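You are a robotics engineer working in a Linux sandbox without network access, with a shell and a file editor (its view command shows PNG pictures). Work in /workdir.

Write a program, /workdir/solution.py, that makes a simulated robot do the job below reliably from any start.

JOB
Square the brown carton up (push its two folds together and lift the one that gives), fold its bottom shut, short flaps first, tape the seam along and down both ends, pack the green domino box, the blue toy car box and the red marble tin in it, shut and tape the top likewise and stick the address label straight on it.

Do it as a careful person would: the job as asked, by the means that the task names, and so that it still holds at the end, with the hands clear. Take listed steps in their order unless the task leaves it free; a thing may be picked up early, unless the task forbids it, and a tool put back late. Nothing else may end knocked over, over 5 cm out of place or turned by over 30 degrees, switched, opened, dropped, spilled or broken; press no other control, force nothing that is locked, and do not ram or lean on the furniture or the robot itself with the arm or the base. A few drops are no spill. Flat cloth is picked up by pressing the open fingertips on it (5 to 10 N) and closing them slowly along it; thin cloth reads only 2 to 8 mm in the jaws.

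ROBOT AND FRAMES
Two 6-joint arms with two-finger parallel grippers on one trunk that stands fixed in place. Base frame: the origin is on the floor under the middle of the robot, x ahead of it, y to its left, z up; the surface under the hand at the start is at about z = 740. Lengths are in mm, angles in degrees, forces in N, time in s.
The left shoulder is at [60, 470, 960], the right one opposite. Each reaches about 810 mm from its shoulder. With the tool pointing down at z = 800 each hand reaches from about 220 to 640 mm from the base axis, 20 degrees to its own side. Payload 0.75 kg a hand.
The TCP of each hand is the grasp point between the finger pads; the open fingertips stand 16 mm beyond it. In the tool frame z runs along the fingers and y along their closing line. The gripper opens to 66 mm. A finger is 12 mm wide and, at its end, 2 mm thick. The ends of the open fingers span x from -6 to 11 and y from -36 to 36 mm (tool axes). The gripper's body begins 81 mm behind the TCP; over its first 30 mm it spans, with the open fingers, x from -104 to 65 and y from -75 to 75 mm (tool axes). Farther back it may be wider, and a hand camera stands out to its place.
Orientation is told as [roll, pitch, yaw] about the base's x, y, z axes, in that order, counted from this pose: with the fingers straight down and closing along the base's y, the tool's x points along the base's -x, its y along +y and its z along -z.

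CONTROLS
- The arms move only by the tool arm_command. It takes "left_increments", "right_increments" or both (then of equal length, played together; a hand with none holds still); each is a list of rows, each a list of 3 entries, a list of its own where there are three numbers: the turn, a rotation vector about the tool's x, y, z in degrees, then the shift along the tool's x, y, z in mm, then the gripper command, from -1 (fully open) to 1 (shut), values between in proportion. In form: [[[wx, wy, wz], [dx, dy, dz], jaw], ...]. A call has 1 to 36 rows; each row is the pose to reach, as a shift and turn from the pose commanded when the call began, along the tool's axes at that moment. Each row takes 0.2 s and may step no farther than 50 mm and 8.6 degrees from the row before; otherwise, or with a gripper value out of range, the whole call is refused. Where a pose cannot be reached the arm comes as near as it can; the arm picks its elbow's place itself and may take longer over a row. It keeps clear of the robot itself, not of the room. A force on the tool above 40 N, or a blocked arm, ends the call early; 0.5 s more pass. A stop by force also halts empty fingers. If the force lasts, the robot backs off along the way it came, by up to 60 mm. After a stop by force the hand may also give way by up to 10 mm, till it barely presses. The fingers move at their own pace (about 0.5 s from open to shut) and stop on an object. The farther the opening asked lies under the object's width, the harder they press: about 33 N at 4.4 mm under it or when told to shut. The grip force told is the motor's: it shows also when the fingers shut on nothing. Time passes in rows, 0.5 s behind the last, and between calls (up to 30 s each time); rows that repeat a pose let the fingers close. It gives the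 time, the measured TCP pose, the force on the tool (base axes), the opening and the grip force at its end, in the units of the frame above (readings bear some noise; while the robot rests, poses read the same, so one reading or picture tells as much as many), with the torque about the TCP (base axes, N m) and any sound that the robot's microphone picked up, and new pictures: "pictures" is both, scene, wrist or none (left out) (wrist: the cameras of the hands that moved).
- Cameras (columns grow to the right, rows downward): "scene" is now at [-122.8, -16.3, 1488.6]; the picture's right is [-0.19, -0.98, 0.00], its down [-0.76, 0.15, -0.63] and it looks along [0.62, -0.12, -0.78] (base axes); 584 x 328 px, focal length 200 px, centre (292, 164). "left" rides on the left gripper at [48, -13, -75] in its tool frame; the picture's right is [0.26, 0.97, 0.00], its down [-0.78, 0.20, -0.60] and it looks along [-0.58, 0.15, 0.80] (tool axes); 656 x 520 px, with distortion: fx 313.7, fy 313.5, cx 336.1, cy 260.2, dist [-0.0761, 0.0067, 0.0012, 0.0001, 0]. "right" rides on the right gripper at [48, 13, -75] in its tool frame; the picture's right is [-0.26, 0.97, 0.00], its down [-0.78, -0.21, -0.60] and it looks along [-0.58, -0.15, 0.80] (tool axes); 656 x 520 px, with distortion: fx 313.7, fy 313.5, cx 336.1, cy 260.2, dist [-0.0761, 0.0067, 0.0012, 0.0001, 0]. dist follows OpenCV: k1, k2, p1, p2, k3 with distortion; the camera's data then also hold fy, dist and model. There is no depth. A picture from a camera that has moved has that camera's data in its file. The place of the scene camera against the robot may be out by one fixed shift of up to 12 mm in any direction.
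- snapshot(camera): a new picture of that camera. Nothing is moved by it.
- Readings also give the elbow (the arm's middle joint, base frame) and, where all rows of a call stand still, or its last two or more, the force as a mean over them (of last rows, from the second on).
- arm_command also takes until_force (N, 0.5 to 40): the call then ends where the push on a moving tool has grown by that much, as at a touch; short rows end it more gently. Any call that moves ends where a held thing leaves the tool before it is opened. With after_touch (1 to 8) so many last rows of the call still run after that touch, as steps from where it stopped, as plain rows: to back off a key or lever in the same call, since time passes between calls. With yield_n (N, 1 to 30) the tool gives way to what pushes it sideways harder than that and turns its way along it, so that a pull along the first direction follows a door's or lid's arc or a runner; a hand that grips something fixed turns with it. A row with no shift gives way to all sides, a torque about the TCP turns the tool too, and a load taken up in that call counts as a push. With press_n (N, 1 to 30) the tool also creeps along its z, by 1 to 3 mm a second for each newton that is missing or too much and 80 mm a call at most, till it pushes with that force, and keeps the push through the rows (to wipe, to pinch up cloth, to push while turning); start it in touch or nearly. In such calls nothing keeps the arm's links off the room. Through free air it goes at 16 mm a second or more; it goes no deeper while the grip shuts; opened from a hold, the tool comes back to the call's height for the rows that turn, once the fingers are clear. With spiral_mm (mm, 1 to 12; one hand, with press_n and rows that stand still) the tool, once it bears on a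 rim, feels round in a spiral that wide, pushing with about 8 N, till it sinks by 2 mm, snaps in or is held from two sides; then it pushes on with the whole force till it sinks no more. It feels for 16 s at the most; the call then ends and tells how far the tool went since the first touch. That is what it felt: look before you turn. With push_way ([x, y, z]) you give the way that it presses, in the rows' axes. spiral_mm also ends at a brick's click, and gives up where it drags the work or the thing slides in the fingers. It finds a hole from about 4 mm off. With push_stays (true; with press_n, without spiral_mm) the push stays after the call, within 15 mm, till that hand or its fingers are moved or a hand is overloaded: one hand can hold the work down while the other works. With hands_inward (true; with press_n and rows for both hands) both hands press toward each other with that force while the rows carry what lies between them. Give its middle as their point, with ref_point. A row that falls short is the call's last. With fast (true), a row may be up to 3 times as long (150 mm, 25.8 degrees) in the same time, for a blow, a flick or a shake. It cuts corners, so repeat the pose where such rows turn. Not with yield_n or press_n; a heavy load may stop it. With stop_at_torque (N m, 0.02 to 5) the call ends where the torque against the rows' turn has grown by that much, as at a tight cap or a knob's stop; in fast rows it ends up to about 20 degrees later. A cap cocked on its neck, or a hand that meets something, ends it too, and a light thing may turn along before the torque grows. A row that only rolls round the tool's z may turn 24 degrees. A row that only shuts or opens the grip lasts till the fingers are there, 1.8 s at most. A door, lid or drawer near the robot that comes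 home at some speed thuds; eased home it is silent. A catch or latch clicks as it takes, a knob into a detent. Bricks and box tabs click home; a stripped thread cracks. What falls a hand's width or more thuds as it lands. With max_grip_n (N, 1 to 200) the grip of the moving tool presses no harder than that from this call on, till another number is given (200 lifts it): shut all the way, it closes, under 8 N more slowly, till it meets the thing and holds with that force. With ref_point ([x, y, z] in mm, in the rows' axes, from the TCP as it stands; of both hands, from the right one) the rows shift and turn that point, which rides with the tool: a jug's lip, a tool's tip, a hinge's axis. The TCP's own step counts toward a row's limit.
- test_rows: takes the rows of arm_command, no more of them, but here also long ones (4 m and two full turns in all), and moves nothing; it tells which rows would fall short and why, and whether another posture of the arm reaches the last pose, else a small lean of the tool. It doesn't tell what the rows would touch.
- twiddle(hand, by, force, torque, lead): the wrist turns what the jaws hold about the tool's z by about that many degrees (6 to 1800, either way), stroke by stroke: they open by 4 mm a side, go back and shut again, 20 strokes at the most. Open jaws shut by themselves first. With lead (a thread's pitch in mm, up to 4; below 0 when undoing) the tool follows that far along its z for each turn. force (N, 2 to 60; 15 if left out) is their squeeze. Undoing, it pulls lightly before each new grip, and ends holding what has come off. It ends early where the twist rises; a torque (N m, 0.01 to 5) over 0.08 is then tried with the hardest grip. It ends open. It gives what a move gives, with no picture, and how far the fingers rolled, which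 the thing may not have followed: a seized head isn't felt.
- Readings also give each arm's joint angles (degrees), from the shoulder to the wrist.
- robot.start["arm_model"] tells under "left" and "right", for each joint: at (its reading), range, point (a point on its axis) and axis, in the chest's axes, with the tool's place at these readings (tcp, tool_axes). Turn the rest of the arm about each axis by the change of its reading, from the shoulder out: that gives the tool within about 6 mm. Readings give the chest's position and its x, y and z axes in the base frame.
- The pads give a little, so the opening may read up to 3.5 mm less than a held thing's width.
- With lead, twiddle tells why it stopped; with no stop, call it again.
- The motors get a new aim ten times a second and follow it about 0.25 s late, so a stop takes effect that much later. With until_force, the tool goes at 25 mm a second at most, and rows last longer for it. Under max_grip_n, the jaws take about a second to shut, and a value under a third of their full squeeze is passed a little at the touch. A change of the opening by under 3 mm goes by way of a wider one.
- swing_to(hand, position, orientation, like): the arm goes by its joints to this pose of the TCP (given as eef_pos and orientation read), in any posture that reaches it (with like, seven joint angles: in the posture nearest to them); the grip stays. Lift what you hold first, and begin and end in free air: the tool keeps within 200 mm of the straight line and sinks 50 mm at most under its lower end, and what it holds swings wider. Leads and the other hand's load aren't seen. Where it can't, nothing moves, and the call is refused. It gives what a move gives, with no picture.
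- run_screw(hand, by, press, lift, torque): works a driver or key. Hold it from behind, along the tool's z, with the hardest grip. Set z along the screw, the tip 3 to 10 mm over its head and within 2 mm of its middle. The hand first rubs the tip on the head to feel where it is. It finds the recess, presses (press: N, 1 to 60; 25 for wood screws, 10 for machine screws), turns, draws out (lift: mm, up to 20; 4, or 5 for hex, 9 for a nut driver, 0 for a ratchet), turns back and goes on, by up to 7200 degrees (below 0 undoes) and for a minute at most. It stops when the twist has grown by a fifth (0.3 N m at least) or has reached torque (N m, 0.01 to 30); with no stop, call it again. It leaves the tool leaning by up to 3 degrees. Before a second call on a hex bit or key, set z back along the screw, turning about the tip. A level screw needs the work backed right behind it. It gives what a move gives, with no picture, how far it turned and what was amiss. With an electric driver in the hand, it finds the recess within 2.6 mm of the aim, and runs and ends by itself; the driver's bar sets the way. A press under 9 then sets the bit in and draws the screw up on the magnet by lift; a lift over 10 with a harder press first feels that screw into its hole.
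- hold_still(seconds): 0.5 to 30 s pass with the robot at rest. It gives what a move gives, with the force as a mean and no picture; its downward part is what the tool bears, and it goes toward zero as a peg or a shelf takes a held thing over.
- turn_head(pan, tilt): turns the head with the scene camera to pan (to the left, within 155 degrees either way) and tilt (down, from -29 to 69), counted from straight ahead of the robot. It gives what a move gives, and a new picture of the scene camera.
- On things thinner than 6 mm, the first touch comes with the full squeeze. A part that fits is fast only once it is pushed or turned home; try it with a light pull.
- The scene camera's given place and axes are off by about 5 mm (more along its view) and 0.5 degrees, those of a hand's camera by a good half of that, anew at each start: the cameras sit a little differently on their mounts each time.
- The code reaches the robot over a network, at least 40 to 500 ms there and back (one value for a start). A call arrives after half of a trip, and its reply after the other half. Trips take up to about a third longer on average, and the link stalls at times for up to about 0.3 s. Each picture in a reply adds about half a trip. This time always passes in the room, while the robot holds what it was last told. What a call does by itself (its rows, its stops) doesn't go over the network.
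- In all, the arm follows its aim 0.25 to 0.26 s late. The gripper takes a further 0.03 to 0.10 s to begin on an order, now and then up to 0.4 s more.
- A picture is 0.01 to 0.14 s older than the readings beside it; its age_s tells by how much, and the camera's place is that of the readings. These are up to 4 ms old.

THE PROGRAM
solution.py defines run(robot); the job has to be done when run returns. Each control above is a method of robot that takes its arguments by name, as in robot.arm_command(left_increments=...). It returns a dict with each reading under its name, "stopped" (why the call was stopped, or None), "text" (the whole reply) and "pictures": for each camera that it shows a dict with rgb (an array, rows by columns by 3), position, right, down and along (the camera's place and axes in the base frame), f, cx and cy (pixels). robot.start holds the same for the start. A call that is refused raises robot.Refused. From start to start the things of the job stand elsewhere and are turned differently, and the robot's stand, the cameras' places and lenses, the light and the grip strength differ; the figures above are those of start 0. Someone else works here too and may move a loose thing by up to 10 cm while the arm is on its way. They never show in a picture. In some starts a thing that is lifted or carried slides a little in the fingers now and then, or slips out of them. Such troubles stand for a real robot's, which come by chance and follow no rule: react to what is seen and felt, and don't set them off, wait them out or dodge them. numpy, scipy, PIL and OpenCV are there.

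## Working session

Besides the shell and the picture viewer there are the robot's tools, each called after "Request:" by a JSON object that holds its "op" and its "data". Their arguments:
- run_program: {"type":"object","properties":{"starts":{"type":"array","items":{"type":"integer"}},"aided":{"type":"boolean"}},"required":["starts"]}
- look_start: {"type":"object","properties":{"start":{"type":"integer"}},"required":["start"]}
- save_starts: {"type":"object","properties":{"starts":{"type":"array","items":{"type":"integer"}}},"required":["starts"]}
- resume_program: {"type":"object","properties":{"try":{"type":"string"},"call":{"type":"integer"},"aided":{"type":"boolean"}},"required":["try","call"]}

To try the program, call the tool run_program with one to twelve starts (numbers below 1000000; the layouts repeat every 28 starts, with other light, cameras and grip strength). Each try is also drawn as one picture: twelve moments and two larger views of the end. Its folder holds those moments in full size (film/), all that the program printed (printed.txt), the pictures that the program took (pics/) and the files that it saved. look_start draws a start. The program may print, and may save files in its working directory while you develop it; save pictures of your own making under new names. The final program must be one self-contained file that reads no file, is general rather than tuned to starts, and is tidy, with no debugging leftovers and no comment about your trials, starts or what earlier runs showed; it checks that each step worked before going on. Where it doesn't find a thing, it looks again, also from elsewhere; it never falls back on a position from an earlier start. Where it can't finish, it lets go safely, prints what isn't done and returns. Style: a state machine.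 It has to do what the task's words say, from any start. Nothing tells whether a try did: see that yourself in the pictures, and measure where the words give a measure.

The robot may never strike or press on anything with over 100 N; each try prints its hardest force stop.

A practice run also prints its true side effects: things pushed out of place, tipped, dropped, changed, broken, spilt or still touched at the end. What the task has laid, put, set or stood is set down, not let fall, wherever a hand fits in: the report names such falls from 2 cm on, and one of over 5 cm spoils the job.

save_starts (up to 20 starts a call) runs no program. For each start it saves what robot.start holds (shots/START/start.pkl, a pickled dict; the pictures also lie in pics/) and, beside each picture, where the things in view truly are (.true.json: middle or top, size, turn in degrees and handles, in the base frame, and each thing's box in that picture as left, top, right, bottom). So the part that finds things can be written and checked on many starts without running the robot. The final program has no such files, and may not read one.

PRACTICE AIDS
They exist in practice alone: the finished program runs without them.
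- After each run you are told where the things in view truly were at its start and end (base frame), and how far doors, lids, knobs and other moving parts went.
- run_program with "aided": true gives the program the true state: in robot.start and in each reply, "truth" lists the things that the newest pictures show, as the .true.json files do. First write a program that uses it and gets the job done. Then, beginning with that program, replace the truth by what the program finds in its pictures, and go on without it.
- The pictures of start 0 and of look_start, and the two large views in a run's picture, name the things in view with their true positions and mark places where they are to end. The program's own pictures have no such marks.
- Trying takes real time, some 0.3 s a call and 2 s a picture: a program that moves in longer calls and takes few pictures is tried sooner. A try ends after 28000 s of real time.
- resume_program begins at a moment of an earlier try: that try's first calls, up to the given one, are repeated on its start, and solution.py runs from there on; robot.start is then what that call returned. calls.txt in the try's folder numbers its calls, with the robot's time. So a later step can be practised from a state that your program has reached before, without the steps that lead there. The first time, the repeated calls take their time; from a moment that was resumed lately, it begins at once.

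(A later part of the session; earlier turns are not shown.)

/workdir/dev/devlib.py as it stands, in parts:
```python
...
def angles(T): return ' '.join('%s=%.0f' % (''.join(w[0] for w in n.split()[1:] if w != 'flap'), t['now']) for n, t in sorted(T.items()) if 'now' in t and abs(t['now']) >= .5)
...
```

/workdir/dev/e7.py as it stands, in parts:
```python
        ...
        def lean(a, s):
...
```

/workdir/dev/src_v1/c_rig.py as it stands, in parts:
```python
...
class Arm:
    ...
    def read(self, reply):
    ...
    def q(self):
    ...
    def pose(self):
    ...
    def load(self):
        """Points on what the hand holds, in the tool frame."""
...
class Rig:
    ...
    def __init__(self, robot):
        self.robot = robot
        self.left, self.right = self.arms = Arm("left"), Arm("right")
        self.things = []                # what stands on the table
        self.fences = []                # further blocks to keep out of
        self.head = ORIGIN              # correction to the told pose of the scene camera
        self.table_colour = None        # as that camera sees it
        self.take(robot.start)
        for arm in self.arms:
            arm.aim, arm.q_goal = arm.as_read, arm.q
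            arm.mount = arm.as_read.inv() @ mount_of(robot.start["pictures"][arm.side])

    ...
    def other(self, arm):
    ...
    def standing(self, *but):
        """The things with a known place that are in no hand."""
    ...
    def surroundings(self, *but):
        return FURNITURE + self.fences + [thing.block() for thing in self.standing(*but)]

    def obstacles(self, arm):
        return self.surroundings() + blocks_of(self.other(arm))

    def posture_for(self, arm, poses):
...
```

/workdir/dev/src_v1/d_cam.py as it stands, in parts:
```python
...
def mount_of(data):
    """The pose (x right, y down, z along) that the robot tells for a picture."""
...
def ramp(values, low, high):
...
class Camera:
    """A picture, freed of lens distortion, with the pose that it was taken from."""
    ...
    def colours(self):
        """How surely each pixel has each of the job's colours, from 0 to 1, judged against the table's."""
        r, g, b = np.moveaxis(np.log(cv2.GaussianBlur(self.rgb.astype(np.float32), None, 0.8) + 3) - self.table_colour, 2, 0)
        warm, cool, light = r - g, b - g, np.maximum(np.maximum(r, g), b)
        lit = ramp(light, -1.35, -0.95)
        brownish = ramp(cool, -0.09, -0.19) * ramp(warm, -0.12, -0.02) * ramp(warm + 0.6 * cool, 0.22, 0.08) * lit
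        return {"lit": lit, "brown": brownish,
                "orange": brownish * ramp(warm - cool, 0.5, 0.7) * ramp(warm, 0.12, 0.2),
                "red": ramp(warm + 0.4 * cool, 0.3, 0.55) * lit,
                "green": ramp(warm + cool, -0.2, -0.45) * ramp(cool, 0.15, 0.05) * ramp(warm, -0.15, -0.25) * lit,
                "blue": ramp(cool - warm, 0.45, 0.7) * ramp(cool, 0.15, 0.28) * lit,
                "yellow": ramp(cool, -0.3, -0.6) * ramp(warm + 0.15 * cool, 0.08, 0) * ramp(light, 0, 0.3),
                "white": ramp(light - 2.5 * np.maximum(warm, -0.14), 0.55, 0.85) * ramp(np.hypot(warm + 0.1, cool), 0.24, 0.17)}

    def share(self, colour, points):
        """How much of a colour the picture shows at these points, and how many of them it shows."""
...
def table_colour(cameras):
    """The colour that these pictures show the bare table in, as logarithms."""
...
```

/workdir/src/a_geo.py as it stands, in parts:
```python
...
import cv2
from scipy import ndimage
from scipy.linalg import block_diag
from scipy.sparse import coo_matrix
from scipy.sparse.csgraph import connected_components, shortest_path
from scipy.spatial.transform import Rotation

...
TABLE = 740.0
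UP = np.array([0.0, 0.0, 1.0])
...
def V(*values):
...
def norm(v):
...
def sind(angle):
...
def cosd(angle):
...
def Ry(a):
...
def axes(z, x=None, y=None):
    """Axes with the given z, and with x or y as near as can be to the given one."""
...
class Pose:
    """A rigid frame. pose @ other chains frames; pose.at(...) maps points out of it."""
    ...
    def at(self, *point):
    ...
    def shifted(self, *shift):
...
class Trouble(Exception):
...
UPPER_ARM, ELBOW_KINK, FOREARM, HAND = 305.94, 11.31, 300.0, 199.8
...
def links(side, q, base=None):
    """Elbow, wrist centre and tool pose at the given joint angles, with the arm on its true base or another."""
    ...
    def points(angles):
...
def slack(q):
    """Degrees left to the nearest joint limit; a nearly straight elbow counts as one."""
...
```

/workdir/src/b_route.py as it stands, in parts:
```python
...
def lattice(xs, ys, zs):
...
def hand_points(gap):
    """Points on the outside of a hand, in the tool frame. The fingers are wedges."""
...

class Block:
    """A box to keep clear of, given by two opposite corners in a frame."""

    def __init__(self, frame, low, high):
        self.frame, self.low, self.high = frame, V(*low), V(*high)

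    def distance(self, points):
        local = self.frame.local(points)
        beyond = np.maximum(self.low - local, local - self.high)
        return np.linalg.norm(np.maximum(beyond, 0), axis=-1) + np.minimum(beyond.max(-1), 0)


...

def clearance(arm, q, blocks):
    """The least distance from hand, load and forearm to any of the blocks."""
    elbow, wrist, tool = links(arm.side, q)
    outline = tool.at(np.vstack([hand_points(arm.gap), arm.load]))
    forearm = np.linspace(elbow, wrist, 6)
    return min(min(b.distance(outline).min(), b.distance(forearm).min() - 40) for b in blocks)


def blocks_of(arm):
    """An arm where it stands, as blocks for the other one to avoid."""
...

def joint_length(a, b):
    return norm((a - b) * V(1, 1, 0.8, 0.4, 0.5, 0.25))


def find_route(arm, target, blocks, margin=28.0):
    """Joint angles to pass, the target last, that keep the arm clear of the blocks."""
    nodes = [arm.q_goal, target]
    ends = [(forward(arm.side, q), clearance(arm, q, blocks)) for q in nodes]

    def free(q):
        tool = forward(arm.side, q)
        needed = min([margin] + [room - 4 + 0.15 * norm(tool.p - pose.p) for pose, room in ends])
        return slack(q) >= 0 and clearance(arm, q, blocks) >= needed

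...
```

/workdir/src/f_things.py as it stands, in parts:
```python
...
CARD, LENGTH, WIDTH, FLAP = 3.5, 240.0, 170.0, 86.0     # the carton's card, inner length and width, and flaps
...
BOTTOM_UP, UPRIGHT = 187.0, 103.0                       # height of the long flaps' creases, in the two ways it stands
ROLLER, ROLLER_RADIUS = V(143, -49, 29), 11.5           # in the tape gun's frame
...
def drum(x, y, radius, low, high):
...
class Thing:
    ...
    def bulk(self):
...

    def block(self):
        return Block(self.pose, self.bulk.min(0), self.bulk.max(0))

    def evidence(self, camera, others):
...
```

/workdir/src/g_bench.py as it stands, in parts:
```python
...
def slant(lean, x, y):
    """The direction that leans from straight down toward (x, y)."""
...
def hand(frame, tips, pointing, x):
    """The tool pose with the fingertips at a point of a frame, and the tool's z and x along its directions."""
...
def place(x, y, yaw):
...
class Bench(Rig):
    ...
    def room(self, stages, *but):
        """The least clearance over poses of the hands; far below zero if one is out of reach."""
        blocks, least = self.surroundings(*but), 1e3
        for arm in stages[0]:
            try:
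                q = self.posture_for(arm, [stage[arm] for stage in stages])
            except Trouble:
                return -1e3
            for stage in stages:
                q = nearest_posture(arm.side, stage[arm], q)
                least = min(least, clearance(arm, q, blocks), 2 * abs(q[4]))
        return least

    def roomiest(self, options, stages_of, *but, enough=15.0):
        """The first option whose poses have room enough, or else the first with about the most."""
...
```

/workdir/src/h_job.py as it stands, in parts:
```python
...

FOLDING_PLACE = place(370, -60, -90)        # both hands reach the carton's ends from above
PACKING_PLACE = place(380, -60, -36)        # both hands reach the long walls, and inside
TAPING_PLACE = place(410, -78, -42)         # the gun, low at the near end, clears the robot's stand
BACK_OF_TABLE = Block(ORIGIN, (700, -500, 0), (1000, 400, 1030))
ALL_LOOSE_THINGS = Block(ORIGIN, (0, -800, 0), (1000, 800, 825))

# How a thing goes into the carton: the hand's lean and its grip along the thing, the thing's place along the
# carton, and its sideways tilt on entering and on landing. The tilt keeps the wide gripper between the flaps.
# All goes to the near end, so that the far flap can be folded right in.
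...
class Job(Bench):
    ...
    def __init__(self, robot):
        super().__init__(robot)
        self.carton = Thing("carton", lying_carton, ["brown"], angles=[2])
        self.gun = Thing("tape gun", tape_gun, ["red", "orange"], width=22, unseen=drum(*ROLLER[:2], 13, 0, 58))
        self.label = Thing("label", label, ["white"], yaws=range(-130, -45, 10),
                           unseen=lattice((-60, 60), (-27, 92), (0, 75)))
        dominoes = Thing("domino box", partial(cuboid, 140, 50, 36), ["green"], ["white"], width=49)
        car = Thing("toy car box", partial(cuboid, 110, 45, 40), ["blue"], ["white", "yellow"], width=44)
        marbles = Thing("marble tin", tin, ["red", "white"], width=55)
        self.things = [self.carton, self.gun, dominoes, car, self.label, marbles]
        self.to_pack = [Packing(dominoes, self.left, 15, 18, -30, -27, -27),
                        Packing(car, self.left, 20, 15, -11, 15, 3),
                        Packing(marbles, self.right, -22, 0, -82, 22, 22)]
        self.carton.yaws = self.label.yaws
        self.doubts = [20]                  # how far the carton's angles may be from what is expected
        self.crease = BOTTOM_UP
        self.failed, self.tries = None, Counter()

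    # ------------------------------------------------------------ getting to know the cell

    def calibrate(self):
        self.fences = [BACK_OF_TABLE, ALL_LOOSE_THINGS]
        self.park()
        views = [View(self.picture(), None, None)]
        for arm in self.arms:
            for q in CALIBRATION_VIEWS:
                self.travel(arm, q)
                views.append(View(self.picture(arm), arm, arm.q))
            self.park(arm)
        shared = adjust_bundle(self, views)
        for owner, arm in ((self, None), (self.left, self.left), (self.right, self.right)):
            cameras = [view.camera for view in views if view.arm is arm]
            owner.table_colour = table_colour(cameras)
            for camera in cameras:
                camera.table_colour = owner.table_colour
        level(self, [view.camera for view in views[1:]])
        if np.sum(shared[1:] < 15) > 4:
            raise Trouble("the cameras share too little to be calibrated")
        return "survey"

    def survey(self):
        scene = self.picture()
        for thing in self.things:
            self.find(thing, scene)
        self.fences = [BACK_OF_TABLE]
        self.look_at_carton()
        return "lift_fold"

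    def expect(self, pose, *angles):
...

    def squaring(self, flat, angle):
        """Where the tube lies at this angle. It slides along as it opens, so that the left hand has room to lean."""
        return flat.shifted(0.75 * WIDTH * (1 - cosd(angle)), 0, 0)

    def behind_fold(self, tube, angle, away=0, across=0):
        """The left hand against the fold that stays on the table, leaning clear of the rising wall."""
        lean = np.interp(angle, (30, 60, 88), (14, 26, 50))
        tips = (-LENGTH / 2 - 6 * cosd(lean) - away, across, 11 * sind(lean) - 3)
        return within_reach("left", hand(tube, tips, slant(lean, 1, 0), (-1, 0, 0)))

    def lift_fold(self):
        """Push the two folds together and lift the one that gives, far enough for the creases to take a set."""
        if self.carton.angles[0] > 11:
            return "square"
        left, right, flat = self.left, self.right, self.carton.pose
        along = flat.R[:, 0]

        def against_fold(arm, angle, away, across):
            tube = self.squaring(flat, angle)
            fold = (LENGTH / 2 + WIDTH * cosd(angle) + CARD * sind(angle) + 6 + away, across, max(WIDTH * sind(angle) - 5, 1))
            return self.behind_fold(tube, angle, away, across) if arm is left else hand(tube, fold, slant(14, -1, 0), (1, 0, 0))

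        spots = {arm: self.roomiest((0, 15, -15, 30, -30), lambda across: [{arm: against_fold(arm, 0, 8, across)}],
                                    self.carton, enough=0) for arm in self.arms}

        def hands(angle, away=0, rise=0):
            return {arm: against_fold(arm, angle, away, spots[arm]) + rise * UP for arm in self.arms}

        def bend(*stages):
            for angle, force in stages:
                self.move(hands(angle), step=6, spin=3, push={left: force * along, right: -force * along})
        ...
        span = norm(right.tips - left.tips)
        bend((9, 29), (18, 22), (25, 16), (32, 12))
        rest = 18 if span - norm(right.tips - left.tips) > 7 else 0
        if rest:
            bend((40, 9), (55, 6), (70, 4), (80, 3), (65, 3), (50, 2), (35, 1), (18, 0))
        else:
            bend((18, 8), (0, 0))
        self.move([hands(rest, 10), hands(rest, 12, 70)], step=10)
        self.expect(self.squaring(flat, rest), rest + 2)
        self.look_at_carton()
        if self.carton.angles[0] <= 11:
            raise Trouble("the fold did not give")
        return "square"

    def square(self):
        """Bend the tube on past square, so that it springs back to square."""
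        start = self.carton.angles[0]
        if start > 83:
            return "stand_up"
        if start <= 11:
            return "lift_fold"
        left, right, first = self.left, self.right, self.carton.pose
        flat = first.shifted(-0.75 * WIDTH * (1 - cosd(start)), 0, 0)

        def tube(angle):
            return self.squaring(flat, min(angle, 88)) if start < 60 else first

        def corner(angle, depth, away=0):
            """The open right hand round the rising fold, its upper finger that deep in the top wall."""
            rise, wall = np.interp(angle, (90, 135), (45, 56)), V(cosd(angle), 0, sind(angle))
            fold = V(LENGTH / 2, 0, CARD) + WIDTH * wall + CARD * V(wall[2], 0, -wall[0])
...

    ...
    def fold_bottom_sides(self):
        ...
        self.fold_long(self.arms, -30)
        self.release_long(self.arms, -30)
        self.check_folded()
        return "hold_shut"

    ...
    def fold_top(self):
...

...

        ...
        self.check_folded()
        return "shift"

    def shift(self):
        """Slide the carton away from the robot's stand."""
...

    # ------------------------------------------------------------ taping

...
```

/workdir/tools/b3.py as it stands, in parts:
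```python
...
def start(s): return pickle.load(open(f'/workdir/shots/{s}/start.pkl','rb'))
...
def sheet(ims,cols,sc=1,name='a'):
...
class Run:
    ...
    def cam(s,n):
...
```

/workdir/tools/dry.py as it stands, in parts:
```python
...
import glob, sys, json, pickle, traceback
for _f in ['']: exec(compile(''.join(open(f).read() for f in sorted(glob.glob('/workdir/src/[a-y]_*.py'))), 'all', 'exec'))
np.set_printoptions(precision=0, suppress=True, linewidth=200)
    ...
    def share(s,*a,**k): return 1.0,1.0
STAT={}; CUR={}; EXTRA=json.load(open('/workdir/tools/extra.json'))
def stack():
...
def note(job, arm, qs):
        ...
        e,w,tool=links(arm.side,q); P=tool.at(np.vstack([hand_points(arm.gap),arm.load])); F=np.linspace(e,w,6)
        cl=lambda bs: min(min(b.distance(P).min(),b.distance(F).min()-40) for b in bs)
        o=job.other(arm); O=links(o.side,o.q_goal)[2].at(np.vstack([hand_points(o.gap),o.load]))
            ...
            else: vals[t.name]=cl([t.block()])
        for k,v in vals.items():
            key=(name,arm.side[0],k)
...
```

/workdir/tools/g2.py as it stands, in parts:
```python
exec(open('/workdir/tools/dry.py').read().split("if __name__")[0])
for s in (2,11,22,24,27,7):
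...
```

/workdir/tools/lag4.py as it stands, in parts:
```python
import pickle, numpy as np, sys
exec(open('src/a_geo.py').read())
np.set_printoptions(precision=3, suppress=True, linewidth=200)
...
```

View /workdir/view/a.png

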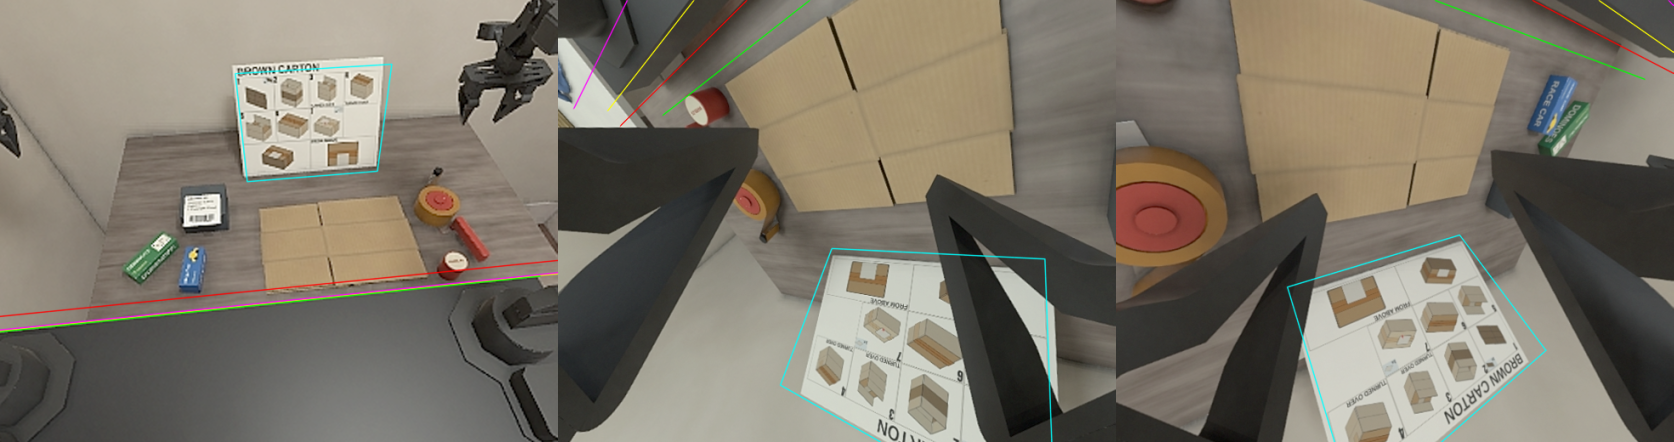

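```bash
cd /workdir; python3 - <<'E'
import re
def sub(f,a,b,n=1):
    s=open(f).read(); assert s.count(a)>=1,(f,a); assert n==0 or s.count(a)==n,(f,a,s.count(a)); open(f,'w').write(s.replace(a,b))
sub('src/a_geo.py','from scipy import ndimage\n','')
sub('src/a_geo.py','from scipy.spatial.transform','from scipy.spatial import ConvexHull\nfrom scipy.spatial.transform')
s=open('src/b_route.py').read()
a=s.index('class Block:'); b=s.index('def joint_length')
s=s[:a]+'''class Solids:
    """Convex parts to keep clear of, each given by its corner points."""

    def __init__(self, parts):
        faces = [np.unique(ConvexHull(part).equations.round(4), axis=0) for part in parts]
        self.faces, self.first = np.vstack(faces), np.cumsum([0] + [len(f) for f in faces[:-1]])

    def distance(self, points):
        """About how far each point is from the nearest part; below zero inside."""
        return np.maximum.reduceat(points @ self.faces[:, :3].T + self.faces[:, 3], self.first, axis=1).min(1)


ORIGIN = Pose((0, 0, 0))
FURNITURE = [lattice((0, 2000), (-2000, 2000), (0, TABLE)), lattice((-500, 185), (-800, 800), (0, 833)),
             Pose((630, 0, TABLE), Ry(22)).at(lattice((0, 300), (-430, 110), (0, 320)))]    # table, stand, instruction card


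def clearance(arm, q, solids):
    """The least distance from hand, load and forearm to the solids."""
    elbow, wrist, tool = links(arm.side, q)
    outline = tool.at(np.vstack([hand_points(arm.gap), arm.load]))
    return min(solids.distance(outline).min(), solids.distance(np.linspace(elbow, wrist, 6)).min() - 40)


def room_taken(arm):
    """An arm where it stands, as parts for the other one to avoid."""
    elbow, wrist, tool = links(arm.side, arm.q_goal)
    forearm = Pose(elbow, axes(wrist - elbow, x=UP)).at(lattice((-40, 40), (-40, 40), (-40, FOREARM + 40)))
    return [forearm] + [tool.at(part) for part in (hand_points(arm.gap), arm.load) if len(part)]


'''+s[b:]
s=s.replace('target, blocks, margin','target, solids, margin').replace('clear of the blocks','clear of the solids').replace('q, blocks)','q, solids)')
open('src/b_route.py','w').write(s)
sub('src/c_rig.py','''        return FURNITURE + self.fences + [thing.block() for thing in self.standing(*but)]

    def obstacles(self, arm):
        return self.surroundings() + blocks_of(self.other(arm))
''','''        return FURNITURE + self.fences + [part for thing in self.standing(*but) for part in thing.room_taken()]

    def obstacles(self, arm):
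        return Solids(self.surroundings() + room_taken(self.other(arm)))
''')
sub('src/c_rig.py','# further blocks to keep out of','# further parts to keep out of')
sub('src/f_things.py','''    def block(self):
        return Block(self.pose, self.bulk.min(0), self.bulk.max(0))
''','''    def room_taken(self):
        """Convex parts for the arms to avoid. A hollow thing counts as filled."""
        parts = self.shape(*self.angles)
        parts = [self.points] if len(self.angles) else parts + [self.unseen] * (len(self.unseen) > 0)
        return [self.pose.at(part) for part in parts]
''')
sub('src/g_bench.py','blocks, least = self.surroundings(*but), 1e3','solids, least = Solids(self.surroundings(*but)), 1e3')
sub('src/g_bench.py','clearance(arm, q, blocks)','clearance(arm, q, solids)')
sub('src/d_cam.py','''        return {"lit": lit, "brown": brownish,''','''        return {"lit": lit, "brown": brownish, "table": ramp(np.hypot(warm, cool), 0.14, 0.1) * ramp(np.abs(g), 0.7, 0.5),''')
open('src/d_cam.py','a').write('''

def table_edge(camera):
    """How far ahead the table begins, or comes out from under the robot's stand."""
    for x in range(400, 220, -5):
        row = lattice((x,), range(-500, 300, 5), (TABLE,))
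        if camera.share("table", row)[0] + camera.share("brown", row)[0] < 0.3:
            break
    return x + 5.0
''')
E
cat > /tmp/t1.py <<'E'
exec(open('/workdir/tools/b3.py').read())
E={}
for s in range(28):
    S=start(s); d=S['pictures']['scene']; c=Camera(d,mount_of(d)); c.table_colour=table_colour([c])
    E[s]=table_edge(c); print('%3d'%s,''.join('%d'%min(9,10*(c.share('table',r)[0]+c.share('brown',r)[0])) for r in [lattice((x,),range(-500,300,5),(740,)) for x in range(220,400,5)]),E[s])
json.dump(E,open('tools/edges.json','w'))
for r in ('062/8','062/25'): print(table_edge(Run(r).cam(42)))
E
python3 /tmp/t1.py
```

```text
Traceback (most recent call last):
  File "/tmp/t1.py", line 1, in <module>
    exec(open('/workdir/tools/b3.py').read())
    ~~~~^^^^^^^^^^^^^^^^^^^^^^^^^^^^^^^^^^^^^
  File "<string>", line 3, in <module>
  File "all", line 1226, in <module>
NameError: name 'Block' is not defined. Did you mean: 'slack'?
```

```bash
cd /workdir; cat > tools/ed.py <<'E'
def sub(f,a,b,n=1):
    f='/workdir/src/'+[x for x in __import__('os').listdir('/workdir/src') if x.startswith(f) and x.endswith('.py')][0]
    s=open(f).read(); assert s.count(a)>=1,(f,a); assert n==0 or s.count(a)==n,(f,a,s.count(a)); open(f,'w').write(s.replace(a,b))
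def cut(f,a,b,new=''):
    f='/workdir/src/'+[x for x in __import__('os').listdir('/workdir/src') if x.startswith(f) and x.endswith('.py')][0]
    s=open(f).read(); assert s.count(a)==1,(a,s.count(a)); i=s.index(a); j=s.index(b,i+1) if b else len(s); open(f,'w').write(s[:i]+new+s[j:])
E
python3 - <<'E'
exec(open('tools/ed.py').read())
cut('h','FOLDING_PLACE = place','\n# How a thing goes','''ALL_LOOSE_THINGS = lattice((0, 1000), (-800, 800), (0, 825))
''')
sub('h','self.fences = [BACK_OF_TABLE, ALL_LOOSE_THINGS]','self.fences = [ALL_LOOSE_THINGS]')
sub('h','''        self.fences = [BACK_OF_TABLE]
''','''        self.fences = []
        ahead = max(table_edge(scene) + 112, 390)
        self.folding_place, self.work_place = place(ahead - 15, -60, -90), place(ahead, -60, -36)
''')
sub('h','''        self.crease = BOTTOM_UP
''','''        self.crease = BOTTOM_UP
        self.folding_place = None           # where both hands reach the carton's ends from above
        self.work_place = None              # where they reach its long walls, and inside
''')
sub('h','FOLDING_PLACE','self.folding_place',0); sub('h','PACKING_PLACE','self.work_place',0)
cut('h','    def shift(self):','    # ------------------------------------------------------------ taping')
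sub('h','return "shift"','return "hold_shut"')
sub('h','width=22, unseen=drum(*ROLLER[:2], 13, 0, 58))','''width=22,
                         unseen=np.vstack([drum(*ROLLER[:2], 13, 0, 58), lattice((-10,), (-40, 0), (5, 53))]))''')
s=open('tools/dry.py').read()
a=s.index("        cl=lambda bs"); b=s.index("        for k,v in vals")
s=s[:a]+'''        def cl(parts):
            key=b''.join(p.tobytes() for p in parts)
            if key not in CACHE: CACHE[key]=Solids(parts)
            return min(CACHE[key].distance(P).min(),CACHE[key].distance(F).min()-40)
        o=job.other(arm); O=links(o.side,o.q_goal)[2].at(np.vstack([hand_points(o.gap),o.load]))
        vals={'q5':abs(q[4]) if not travel else 99,'slack':slack(q),'stand':cl(FURNITURE[1:2]),'card':cl(FURNITURE[2:]),'arms':np.linalg.norm(P[:,None]-O,axis=2).min()}
        if P[:,2].min()<850:
          for t in job.standing(job.carton,*busy): vals[t.name]=cl(t.room_taken())
'''+s[b:]
s=s.replace("STAT={}; CUR={};","CACHE={}; EDGES=json.load(open('/workdir/tools/edges.json')); table_edge=lambda c:EDGES[str(CUR['s'])]\nSTAT={}; CUR={};")
open('tools/dry.py','w').write(s)
E
python3 /tmp/t1.py
```

```text
  0 899999999999999999999899888899999999 230.0
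  1 003800000000000000002889999999999888 325.0
  2 212222234889999999999999999999999999 255.0
  3 008144344433344455564999999999999999 240.0
  4 722222212222222222147999999999989999 315.0
  5 289999999999999888888888889988877777 230.0
  6 012222111222222220259999999999799888 315.0
  7 049999999999999878888888888889898888 230.0
  8 999988998888888888888888888888888888 230.0
  9 213333332479999988888998888777777777 265.0
 10 071000000799999999999999999999998888 265.0
 11 051222222223899999999988888888888888 275.0
 12 032233332322233333332789999999988887 325.0
 13 199999999988889989989989898887777777 230.0
 14 571332222222222223217899998889999999 320.0
 15 082333323233333333335879999999998999 270.0
 16 052444444433444454443999999999987888 235.0
 17 054234444437999999999887888888888999 240.0
 18 000181111100111111111139799999999989 330.0
 19 000731223333233333333289999999999999 330.0
 20 603333333039999999999899999999899988 270.0
 21 046111111111111111105999999999998999 320.0
 22 039999999999999999888877777777777888 230.0
 23 006512334437999999999999988888877777 250.0
 24 078877777777777788887777778777777778 230.0
 25 121111111001111111899999999999999999 310.0
 26 122222222222222226899999999989999999 305.0
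 27 111110000000000007999999998889999999 305.0
230.0
310.0
```

```bash
cd /workdir; cat > /tmp/t1.py <<'E'
exec(open('/workdir/tools/b3.py').read())
ims=[]
for s in (3,16,12,15):
    S=start(s); d=S['pictures']['scene']; c=Camera(d,mount_of(d)); c.table_colour=table_colour([c]); print(c.table_colour*100)
    ims+= [c.rgb[130:400,300:850], np.dstack([c.colours['brown'],c.colours['table'],0*c.colours['table']])[130:400,300:850]*255]
sheet(ims,4,.7)
E
python3 /tmp/t1.py
```

```text
[442.8 424.8 413.7]
[449.3 431.7 413.3]
[452.1 434.4 422.8]
[441.9 429.  418.5]
```

View /workdir/view/a.png

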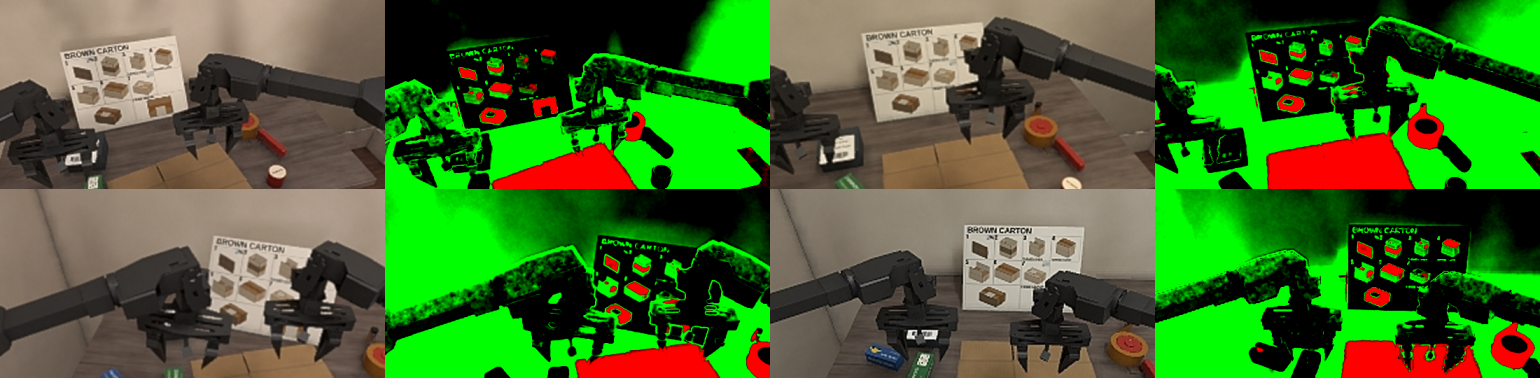

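```bash
cd /workdir; python3 - <<'E'
exec(open('tools/ed.py').read())
cut('d','    for x in range(400, 220, -5):',None,'''    rows = [lattice((x,), range(-500, 300, 5), (TABLE,)) for x in range(400, 220, -5)]
    shares = V(*(camera.share("table", row)[0] + camera.share("brown", row)[0] for row in rows))
    return rows[np.cumsum(shares - 0.62).argmax()][0, 0]
''')
E
cat > /tmp/t1.py <<'E'
exec(open('/workdir/tools/b3.py').read())
E={}
for s in range(28):
    S=start(s); d=S['pictures']['scene']; c=Camera(d,mount_of(d)); c.table_colour=table_colour([c]); E[s]=table_edge(c)
print(E);json.dump(E,open('tools/edges.json','w'),default=float)
E
python3 /tmp/t1.py | sed 's/np.float64//g'; time python3 tools/dry.py
```

```text
{0: (225.0), 1: (325.0), 2: (265.0), 3: (325.0), 4: (320.0), 5: (225.0), 6: (320.0), 7: (230.0), 8: (225.0), 9: (270.0), 10: (265.0), 11: (280.0), 12: (325.0), 13: (225.0), 14: (320.0), 15: (325.0), 16: (325.0), 17: (275.0), 18: (335.0), 19: (330.0), 20: (275.0), 21: (325.0), 22: (230.0), 23: (275.0), 24: (225.0), 25: (310.0), 26: (305.0), 27: (305.0)}
fetch_gun r card -10@5 -10@9 -10@10 -10@11 -10@13 -10@17 (12) | self.pick_up(self.right, self.gun, [hand(ORIGIN, (-28, -17, 
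tape r arms 19@5 19@9 19@10 19@13 19@17 19@20 (13) | roll(-50, height, 85, -3, -10)
tape r card -11@5 -11@9 -11@10 -11@11 -11@13 -11@17 (10) | self.put_back(right)
fetch_gun^ r card -10@5 -10@9 -10@10 -10@11 -10@13 -10@17 (10) | self.pick_up(self.right, self.gun, [hand(ORIGIN, (-28, -17, 
tape^ r card -11@5 -11@9 -11@10 -11@11 -11@13 -11@17 (13) | self.put_back(right)
tape^ r arms 19@22 19@0 19@8 19@5 19@9 19@10 (13) | roll(-50, height, 85, -3, -10)
lift_fold l domino box -9@14 -5@20 -2@26 1@3 1@12 1@6 (12) | self.move([hands(0, 8), hands(0)], step=5)
square l domino box -2@14 1@20 1@26 1@3 1@6 1@12 (11) | self.move({left: holder(start, 8) + 15 * UP, right: corner(s
lift_fold l slack 0@2 0@26 (2) | bend((40, 9), (55, 6), (70, 4), (80, 3), (65, 3), (50, 2), (
fetch_gun r marble tin 3@7 (1) | self.pick_up(self.right, self.gun, [hand(ORIGIN, (-28, -17, 
tape r marble tin 3@7 (1) | self.put_back(right)
lift_fold l label 2@8 4@26 8@19 (3) | self.move([hands(0, 8), hands(0)], step=5)
square l label 2@19 8@8 (2) | self.move({left: [holder(start, 8), holder(start)], right: [
turn_over l label 8@8 10@24 (2) | self.carry(hands, [(start, 38), (start + 30 * UP, 30)] + rol
square l slack 1@24 1@11 (2) | self.move([{left: holder(angle), right: corner(angle, 4)} fo
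square r card -1@12 (1) | self.move({left: holder(start, 8) + 15 * UP, right: corner(s
lift_fold r marble tin -11@13 (1) | self.move([hands(0, 8), hands(0)], step=5)
square r marble tin -2@13 (1) | self.move({left: holder(start, 8) + 15 * UP, right: corner(s
pack^2 l label 2@17 (1) | self.pick_up(arm, thing, grasps, 66, 1.5)
lift_fold r tape gun -1@24 7@22 (2) | self.move([hands(0, 8), hands(0)], step=5)
lift_fold l q5 9@22 (1) | bend((40, 9), (55, 6), (70, 4), (80, 3), (65, 3), (50, 2), (
square r tape gun 2@24 8@22 (2) | self.move({left: holder(start, 8) + 15 * UP, right: corner(s
square l q5 9@22 (1) | self.move([{left: holder(angle), right: corner(angle, 4)} fo
fetch_gun r q5 10@22 (1) | self.pick_up(self.right, self.gun, [hand(ORIGIN, (-28, -17, 
tape r q5 10@22 (1) | self.put_back(right)
fetch_gun^ r q5 10@22 (1) | self.pick_up(self.right, self.gun, [hand(ORIGIN, (-28, -17, 
tape^ r q5 10@22 (1) | self.put_back(right)
pack^2 l slack 1@24 (1) | self.pick_up(arm, thing, grasps, 66, 1.5)
pack^2 l stand 3@24 (1) | self.pick_up(arm, thing, grasps, 66, 1.5)
pack^1 r stand 12@24 (1) | self.pick_up(arm, thing, grasps, 66, 1.5)
real	2m45.411s
user	5m22.510s
sys	0m0.597s
```

```bash
cd /workdir; python3 - <<'E'
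exec(open('tools/ed.py').read())
sub('b','(-430, 110)','(-395, 110)')
sub('g','least = min(least, clearance(arm, q, solids), 2 * abs(q[4]))','least = min(least, clearance(arm, q, solids), 1.5 * abs(q[4]), 5 * slack(q))')
cut('h','    def squaring(self, flat, angle):','    def behind_fold','''    def squaring(self):
        """Where the tube is to lie at each angle. It slides along as it opens, so that the left hand has room to lean."""
        first, start = self.carton.pose, self.carton.angles[0]

        def tube(slide, angle):
            return first.shifted(slide * WIDTH * (cosd(start) - cosd(min(angle, 88))), 0, 0)

        slide = self.roomiest((0.75, 0.6, 0.45, 0.3), lambda s: [{self.left: self.behind_fold(tube(s, 88), 88)}], self.carton)
        return partial(tube, slide if start < 60 else 0)

''')
sub('h','''        left, right, flat = self.left, self.right, self.carton.pose
        along = flat.R[:, 0]
''','''        left, right, along, tube = self.left, self.right, self.carton.pose.R[:, 0], self.squaring()
''')
cut('h','            tube = self.squaring(flat, angle)','        spots = {','''            if arm is left:
                return self.behind_fold(tube(angle), angle, away, across)
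            fold = (LENGTH / 2 + WIDTH * cosd(angle) + CARD * sind(angle) + 6 + away, across, max(WIDTH * sind(angle) - 5, 1))
            return hand(tube(angle), fold, slant(14, -1, 0), (1, 0, 0))

''')
sub('h','self.expect(self.squaring(flat, rest), rest + 2)','self.expect(tube(rest), rest + 2)')
cut('h','        left, right, first = self.left','        def corner(','''        left, right, tube = self.left, self.right, self.squaring()

''')
E
python3 tools/dry.py 2 11 24 26 27 22 stop=stand_up; tools/mk
```

```text
2 calls 41 rows 341 pics 12 time 129 cpu 3
24 calls 41 rows 352 pics 12 time 131 cpu 3
27 calls 41 rows 348 pics 12 time 130 cpu 3
square l slack 1@24 1@11 3@2 (3) | self.move([{left: holder(angle), right: corner(angle, 4)} fo
lift_fold r tape gun -0@24 7@22 (2) | self.move([hands(0, 8), hands(0)], step=5)
square r tape gun 2@24 8@22 (2) | self.move({left: holder(start, 8) + 15 * UP, right: corner(s
lift_fold l domino box -2@26 3@27 (2) | self.move([hands(0, 8), hands(0)], step=5)
lift_fold l label 4@26 (1) | bend((9, 29), (18, 22), (25, 16), (32, 12))
lift_fold l slack 0@26 3@27 (2) | bend((40, 9), (55, 6), (70, 4), (80, 3), (65, 3), (50, 2), (
square l domino box 1@26 2@27 (2) | self.move({left: [holder(start, 8), holder(start)], right: [
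lift_fold l q5 9@22 (1) | bend((40, 9), (55, 6), (70, 4), (80, 3), (65, 3), (50, 2), (
square l q5 9@22 (1) | self.move([{left: holder(angle), right: corner(angle, 4)} fo
built 22:41:57
```

Request:
{"op": "run_program", "data": {"starts": [7,25], "aided": true}}

```text
start 7: the program ran to its end; ended at 924 s after 396 calls; force stops 0; side effects: none; picture: runs/063_start7/film.png
truly, at the start (base frame, mm): brown carton middle [426.0, -65.0, 742.0], turned -90.0 degrees; green domino box middle [370.0, 183.0, 758.0], turned 28.0 degrees; brown carton inside top [381.0, -65.0, 828.0], turned -90.0 degrees; blue toy car box middle [471.0, 357.0, 760.0], turned -71.0 degrees; red marble tin middle [294.0, -446.0, 766.0], turned -81.0 degrees; address label middle [579.0, 170.0, 815.0], turned -119.0 degrees; brown carton front bottom flap middle [332.0, -65.0, 742.0], turned to 0.0 degrees (shut 90.0, open 0.0); brown carton left bottom flap middle [336.0, -29.0, 749.0], turned to 0.0 degrees (shut 90.0, open 0.0); brown carton back bottom flap middle [332.0, -234.0, 752.0], turned to 0.0 degrees (shut 90.0, open 0.0); brown carton left wall middle [426.0, -30.0, 749.0], turned to 2.0 degrees (shut 90.0, open 0.0); brown carton back wall middle [425.0, -235.0, 752.0], turned to 178.0 degrees (shut 90.0, open 0.0); brown carton front top flap middle [520.0, -65.0, 742.0], turned to 0.0 degrees (shut 90.0, open 0.0); brown carton left top flap middle [516.0, -30.0, 749.0], turned to 0.0 degrees (shut 90.0, open 0.0); brown carton back top flap middle [519.0, -235.0, 752.0], turned to 0.0 degrees (shut 90.0, open 0.0); label feeder middle [607.0, 154.0, 777.0], turned -119.0 degrees; red tape gun middle [521.0, -446.0, 769.0], turned -10.0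 degrees
truly, at the end (base frame, mm): brown carton middle [388.0, -12.0, 876.0], turned -47.0 degrees; green domino box middle [370.0, 188.0, 758.0], turned 26.0 degrees; blue toy car box middle [471.0, 357.0, 760.0], turned -71.0 degrees; red marble tin middle [292.0, -446.0, 766.0], turned -82.0 degrees; address label middle [584.0, 184.0, 815.0], turned -125.0 degrees; brown carton right wall middle [537.0, -43.0, 876.0], turned to 87.8 degrees (shut 90.0, open 0.0); brown carton right bottom flap middle [508.0, -11.0, 920.0], turned to 93.8 degrees (shut 90.0, open 0.0); brown carton front bottom flap middle [413.0, 12.0, 953.0], turned to 53.5 degrees (shut 90.0, open 0.0); brown carton back bottom flap middle [493.0, 79.0, 953.0], turned to 53.4 degrees (shut 90.0, open 0.0); brown carton right top flap middle [536.0, -43.0, 787.0], turned to -0.0 degrees (shut 90.0, open 0.0); brown carton left bottom flap middle [398.0, 102.0, 921.0], turned to 93.4 degrees (shut 90.0, open 0.0); brown carton back wall middle [519.0, 103.0, 876.0], turned to 92.2 degrees (shut 90.0, open 0.0); brown carton left wall middle [370.0, 134.0, 876.0], turned to 87.8 degrees (shut 90.0, open 0.0); brown carton front top flap middle [388.0, -11.0, 783.0], turned to 1.3 degrees (shut 90.0, open 0.0); leaflet middle [816.0, -97.0, 873.0], turned -88.0 degrees; brown carton back top flap middle [519.0, 103.0, 783.0], turned to -0.1 degrees (shut 90.0, open 0.0)
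truly, parts that move: brown carton front bottom flap turns from 90 (shut) to 0 (open) degrees: 0 at the start, -5.7 to 90.5 on the way, 53.5 at the end; brown carton left bottom flap turns from 90 (shut) to 0 (open) degrees: 0 at the start, 0 to 162.8 on the way, 93.4 at the end; brown carton back bottom flap turns from 90 (shut) to 0 (open) degrees: 0 at the start, 0 to 90.4 on the way, 53.4 at the end; brown carton left wall turns from 90 (shut) to 0 (open) degrees: 2 at the start, 2 to 135 on the way, 87.8 at the end; brown carton back wall turns from 90 (shut) to 0 (open) degrees: 178 at the start, 45 to 178 on the way, 92.2 at the end; brown carton front top flap turns from 90 (shut) to 0 (open) degrees: 0 at the start, -0.2 to 8 on the way, 1.3 at the end; brown carton left top flap turns from 90 (shut) to 0 (open) degrees: 0 at the start, 0 to 0.3 on the way, 0.3 at the end; brown carton back top flap turns from 90 (shut) to 0 (open) degrees: 0 at the start, -4.1 to 1.2 on the way, -0.1 at the end

start 25: the program ran to its end; ended at 373 s after 169 calls; force stops 2, the hardest at 40 N; side effects: none; picture: runs/063_start25/film.png
truly, at the start (base frame, mm): green domino box middle [492.0, 203.0, 758.0], turned 16.0 degrees; brown carton inside top [460.0, -45.0, 828.0], turned -90.0 degrees; blue toy car box middle [572.0, 318.0, 760.0], turned 139.0 degrees; red marble tin middle [410.0, -420.0, 766.0], turned -90.0 degrees; address label middle [623.0, 190.0, 815.0], turned -90.0 degrees; brown carton back bottom flap middle [411.0, -215.0, 752.0], turned to 0.0 degrees (shut 90.0, open 0.0); brown carton front bottom flap middle [411.0, -45.0, 742.0], turned to 0.0 degrees (shut 90.0, open 0.0); brown carton left bottom flap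 middle [415.0, -10.0, 749.0], turned to 0.0 degrees (shut 90.0, open 0.0); brown carton back wall middle [505.0, -215.0, 752.0], turned to 178.0 degrees (shut 90.0, open 0.0); brown carton left wall middle [505.0, -10.0, 749.0], turned to 2.0 degrees (shut 90.0, open 0.0); brown carton back top flap middle [599.0, -215.0, 752.0], turned to 0.0 degrees (shut 90.0, open 0.0); brown carton front top flap middle [599.0, -45.0, 742.0], turned to 0.0 degrees (shut 90.0, open 0.0); brown carton left top flap middle [595.0, -10.0, 749.0], turned to 0.0 degrees (shut 90.0, open 0.0)
truly, at the end (base frame, mm): brown carton middle [518.0, 52.0, 742.0], turned -93.0 degrees; green domino box middle [473.0, 250.0, 758.0], turned 28.0 degrees; brown carton inside top [473.0, 55.0, 828.0], turned -93.0 degrees; blue toy car box middle [572.0, 318.0, 760.0], turned 139.0 degrees; red marble tin middle [410.0, -420.0, 766.0], turned -90.0 degrees; address label middle [634.0, 226.0, 815.0], turned -94.0 degrees; brown carton right wall middle [506.0, -150.0, 764.0], turned to 15.1 degrees (shut 90.0, open 0.0); brown carton left wall middle [520.0, 90.0, 768.0], turned to 15.1 degrees (shut 90.0, open 0.0); brown carton back wall middle [508.0, -112.0, 790.0], turned to 164.9 degrees (shut 90.0, open 0.0); brown carton right bottom flap middle [416.0, -145.0, 764.0], turned to -0.3 degrees (shut 90.0, open 0.0); brown carton right top flap middle [596.0, -156.0, 764.0], turned to -0.2 degrees (shut 90.0, open 0.0); brown carton left top flap middle [610.0, 85.0, 767.0], turned to 0.9 degrees (shut 90.0, open 0.0); brown carton left bottom flap middle [430.0, 96.0, 767.0], turned to 0.4 degrees (shut 90.0, open 0.0); label feeder middle [667.0, 224.0, 777.0], turned -94.0 degrees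; brown carton back bottom flap middle [415.0, -106.0, 790.0], turned to 0.0 degrees (shut 90.0, open 0.0); brown carton back top flap middle [602.0, -117.0, 790.0], turned to 0.0 degrees (shut 90.0, open 0.0)
truly, parts that move: brown carton back bottom flap turns from 90 (shut) to 0 (open) degrees: 0 at the start, 0 to 0 on the way, 0 at the end; brown carton front bottom flap turns from 90 (shut) to 0 (open) degrees: 0 at the start, 0 to 0.5 on the way, 0.4 at the end; brown carton left bottom flap turns from 90 (shut) to 0 (open) degrees: 0 at the start, 0 to 0.4 on the way, 0.4 at the end; brown carton back wall turns from 90 (shut) to 0 (open) degrees: 178 at the start, 104.2 to 178 on the way, 164.9 at the end; brown carton left wall turns from 90 (shut) to 0 (open) degrees: 2 at the start, 2 to 75.8 on the way, 15.1 at the end; brown carton back top flap turns from 90 (shut) to 0 (open) degrees: 0 at the start, 0 to 0 on the way, 0 at the end; brown carton front top flap turns from 90 (shut) to 0 (open) degrees: 0 at the start, -1.6 to 0.2 on the way, -0.1 at the end; brown carton left top flap turns from 90 (shut) to 0 (open) degrees: 0 at the start, 0 to 3.5 on the way, 0.9 at the end
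```

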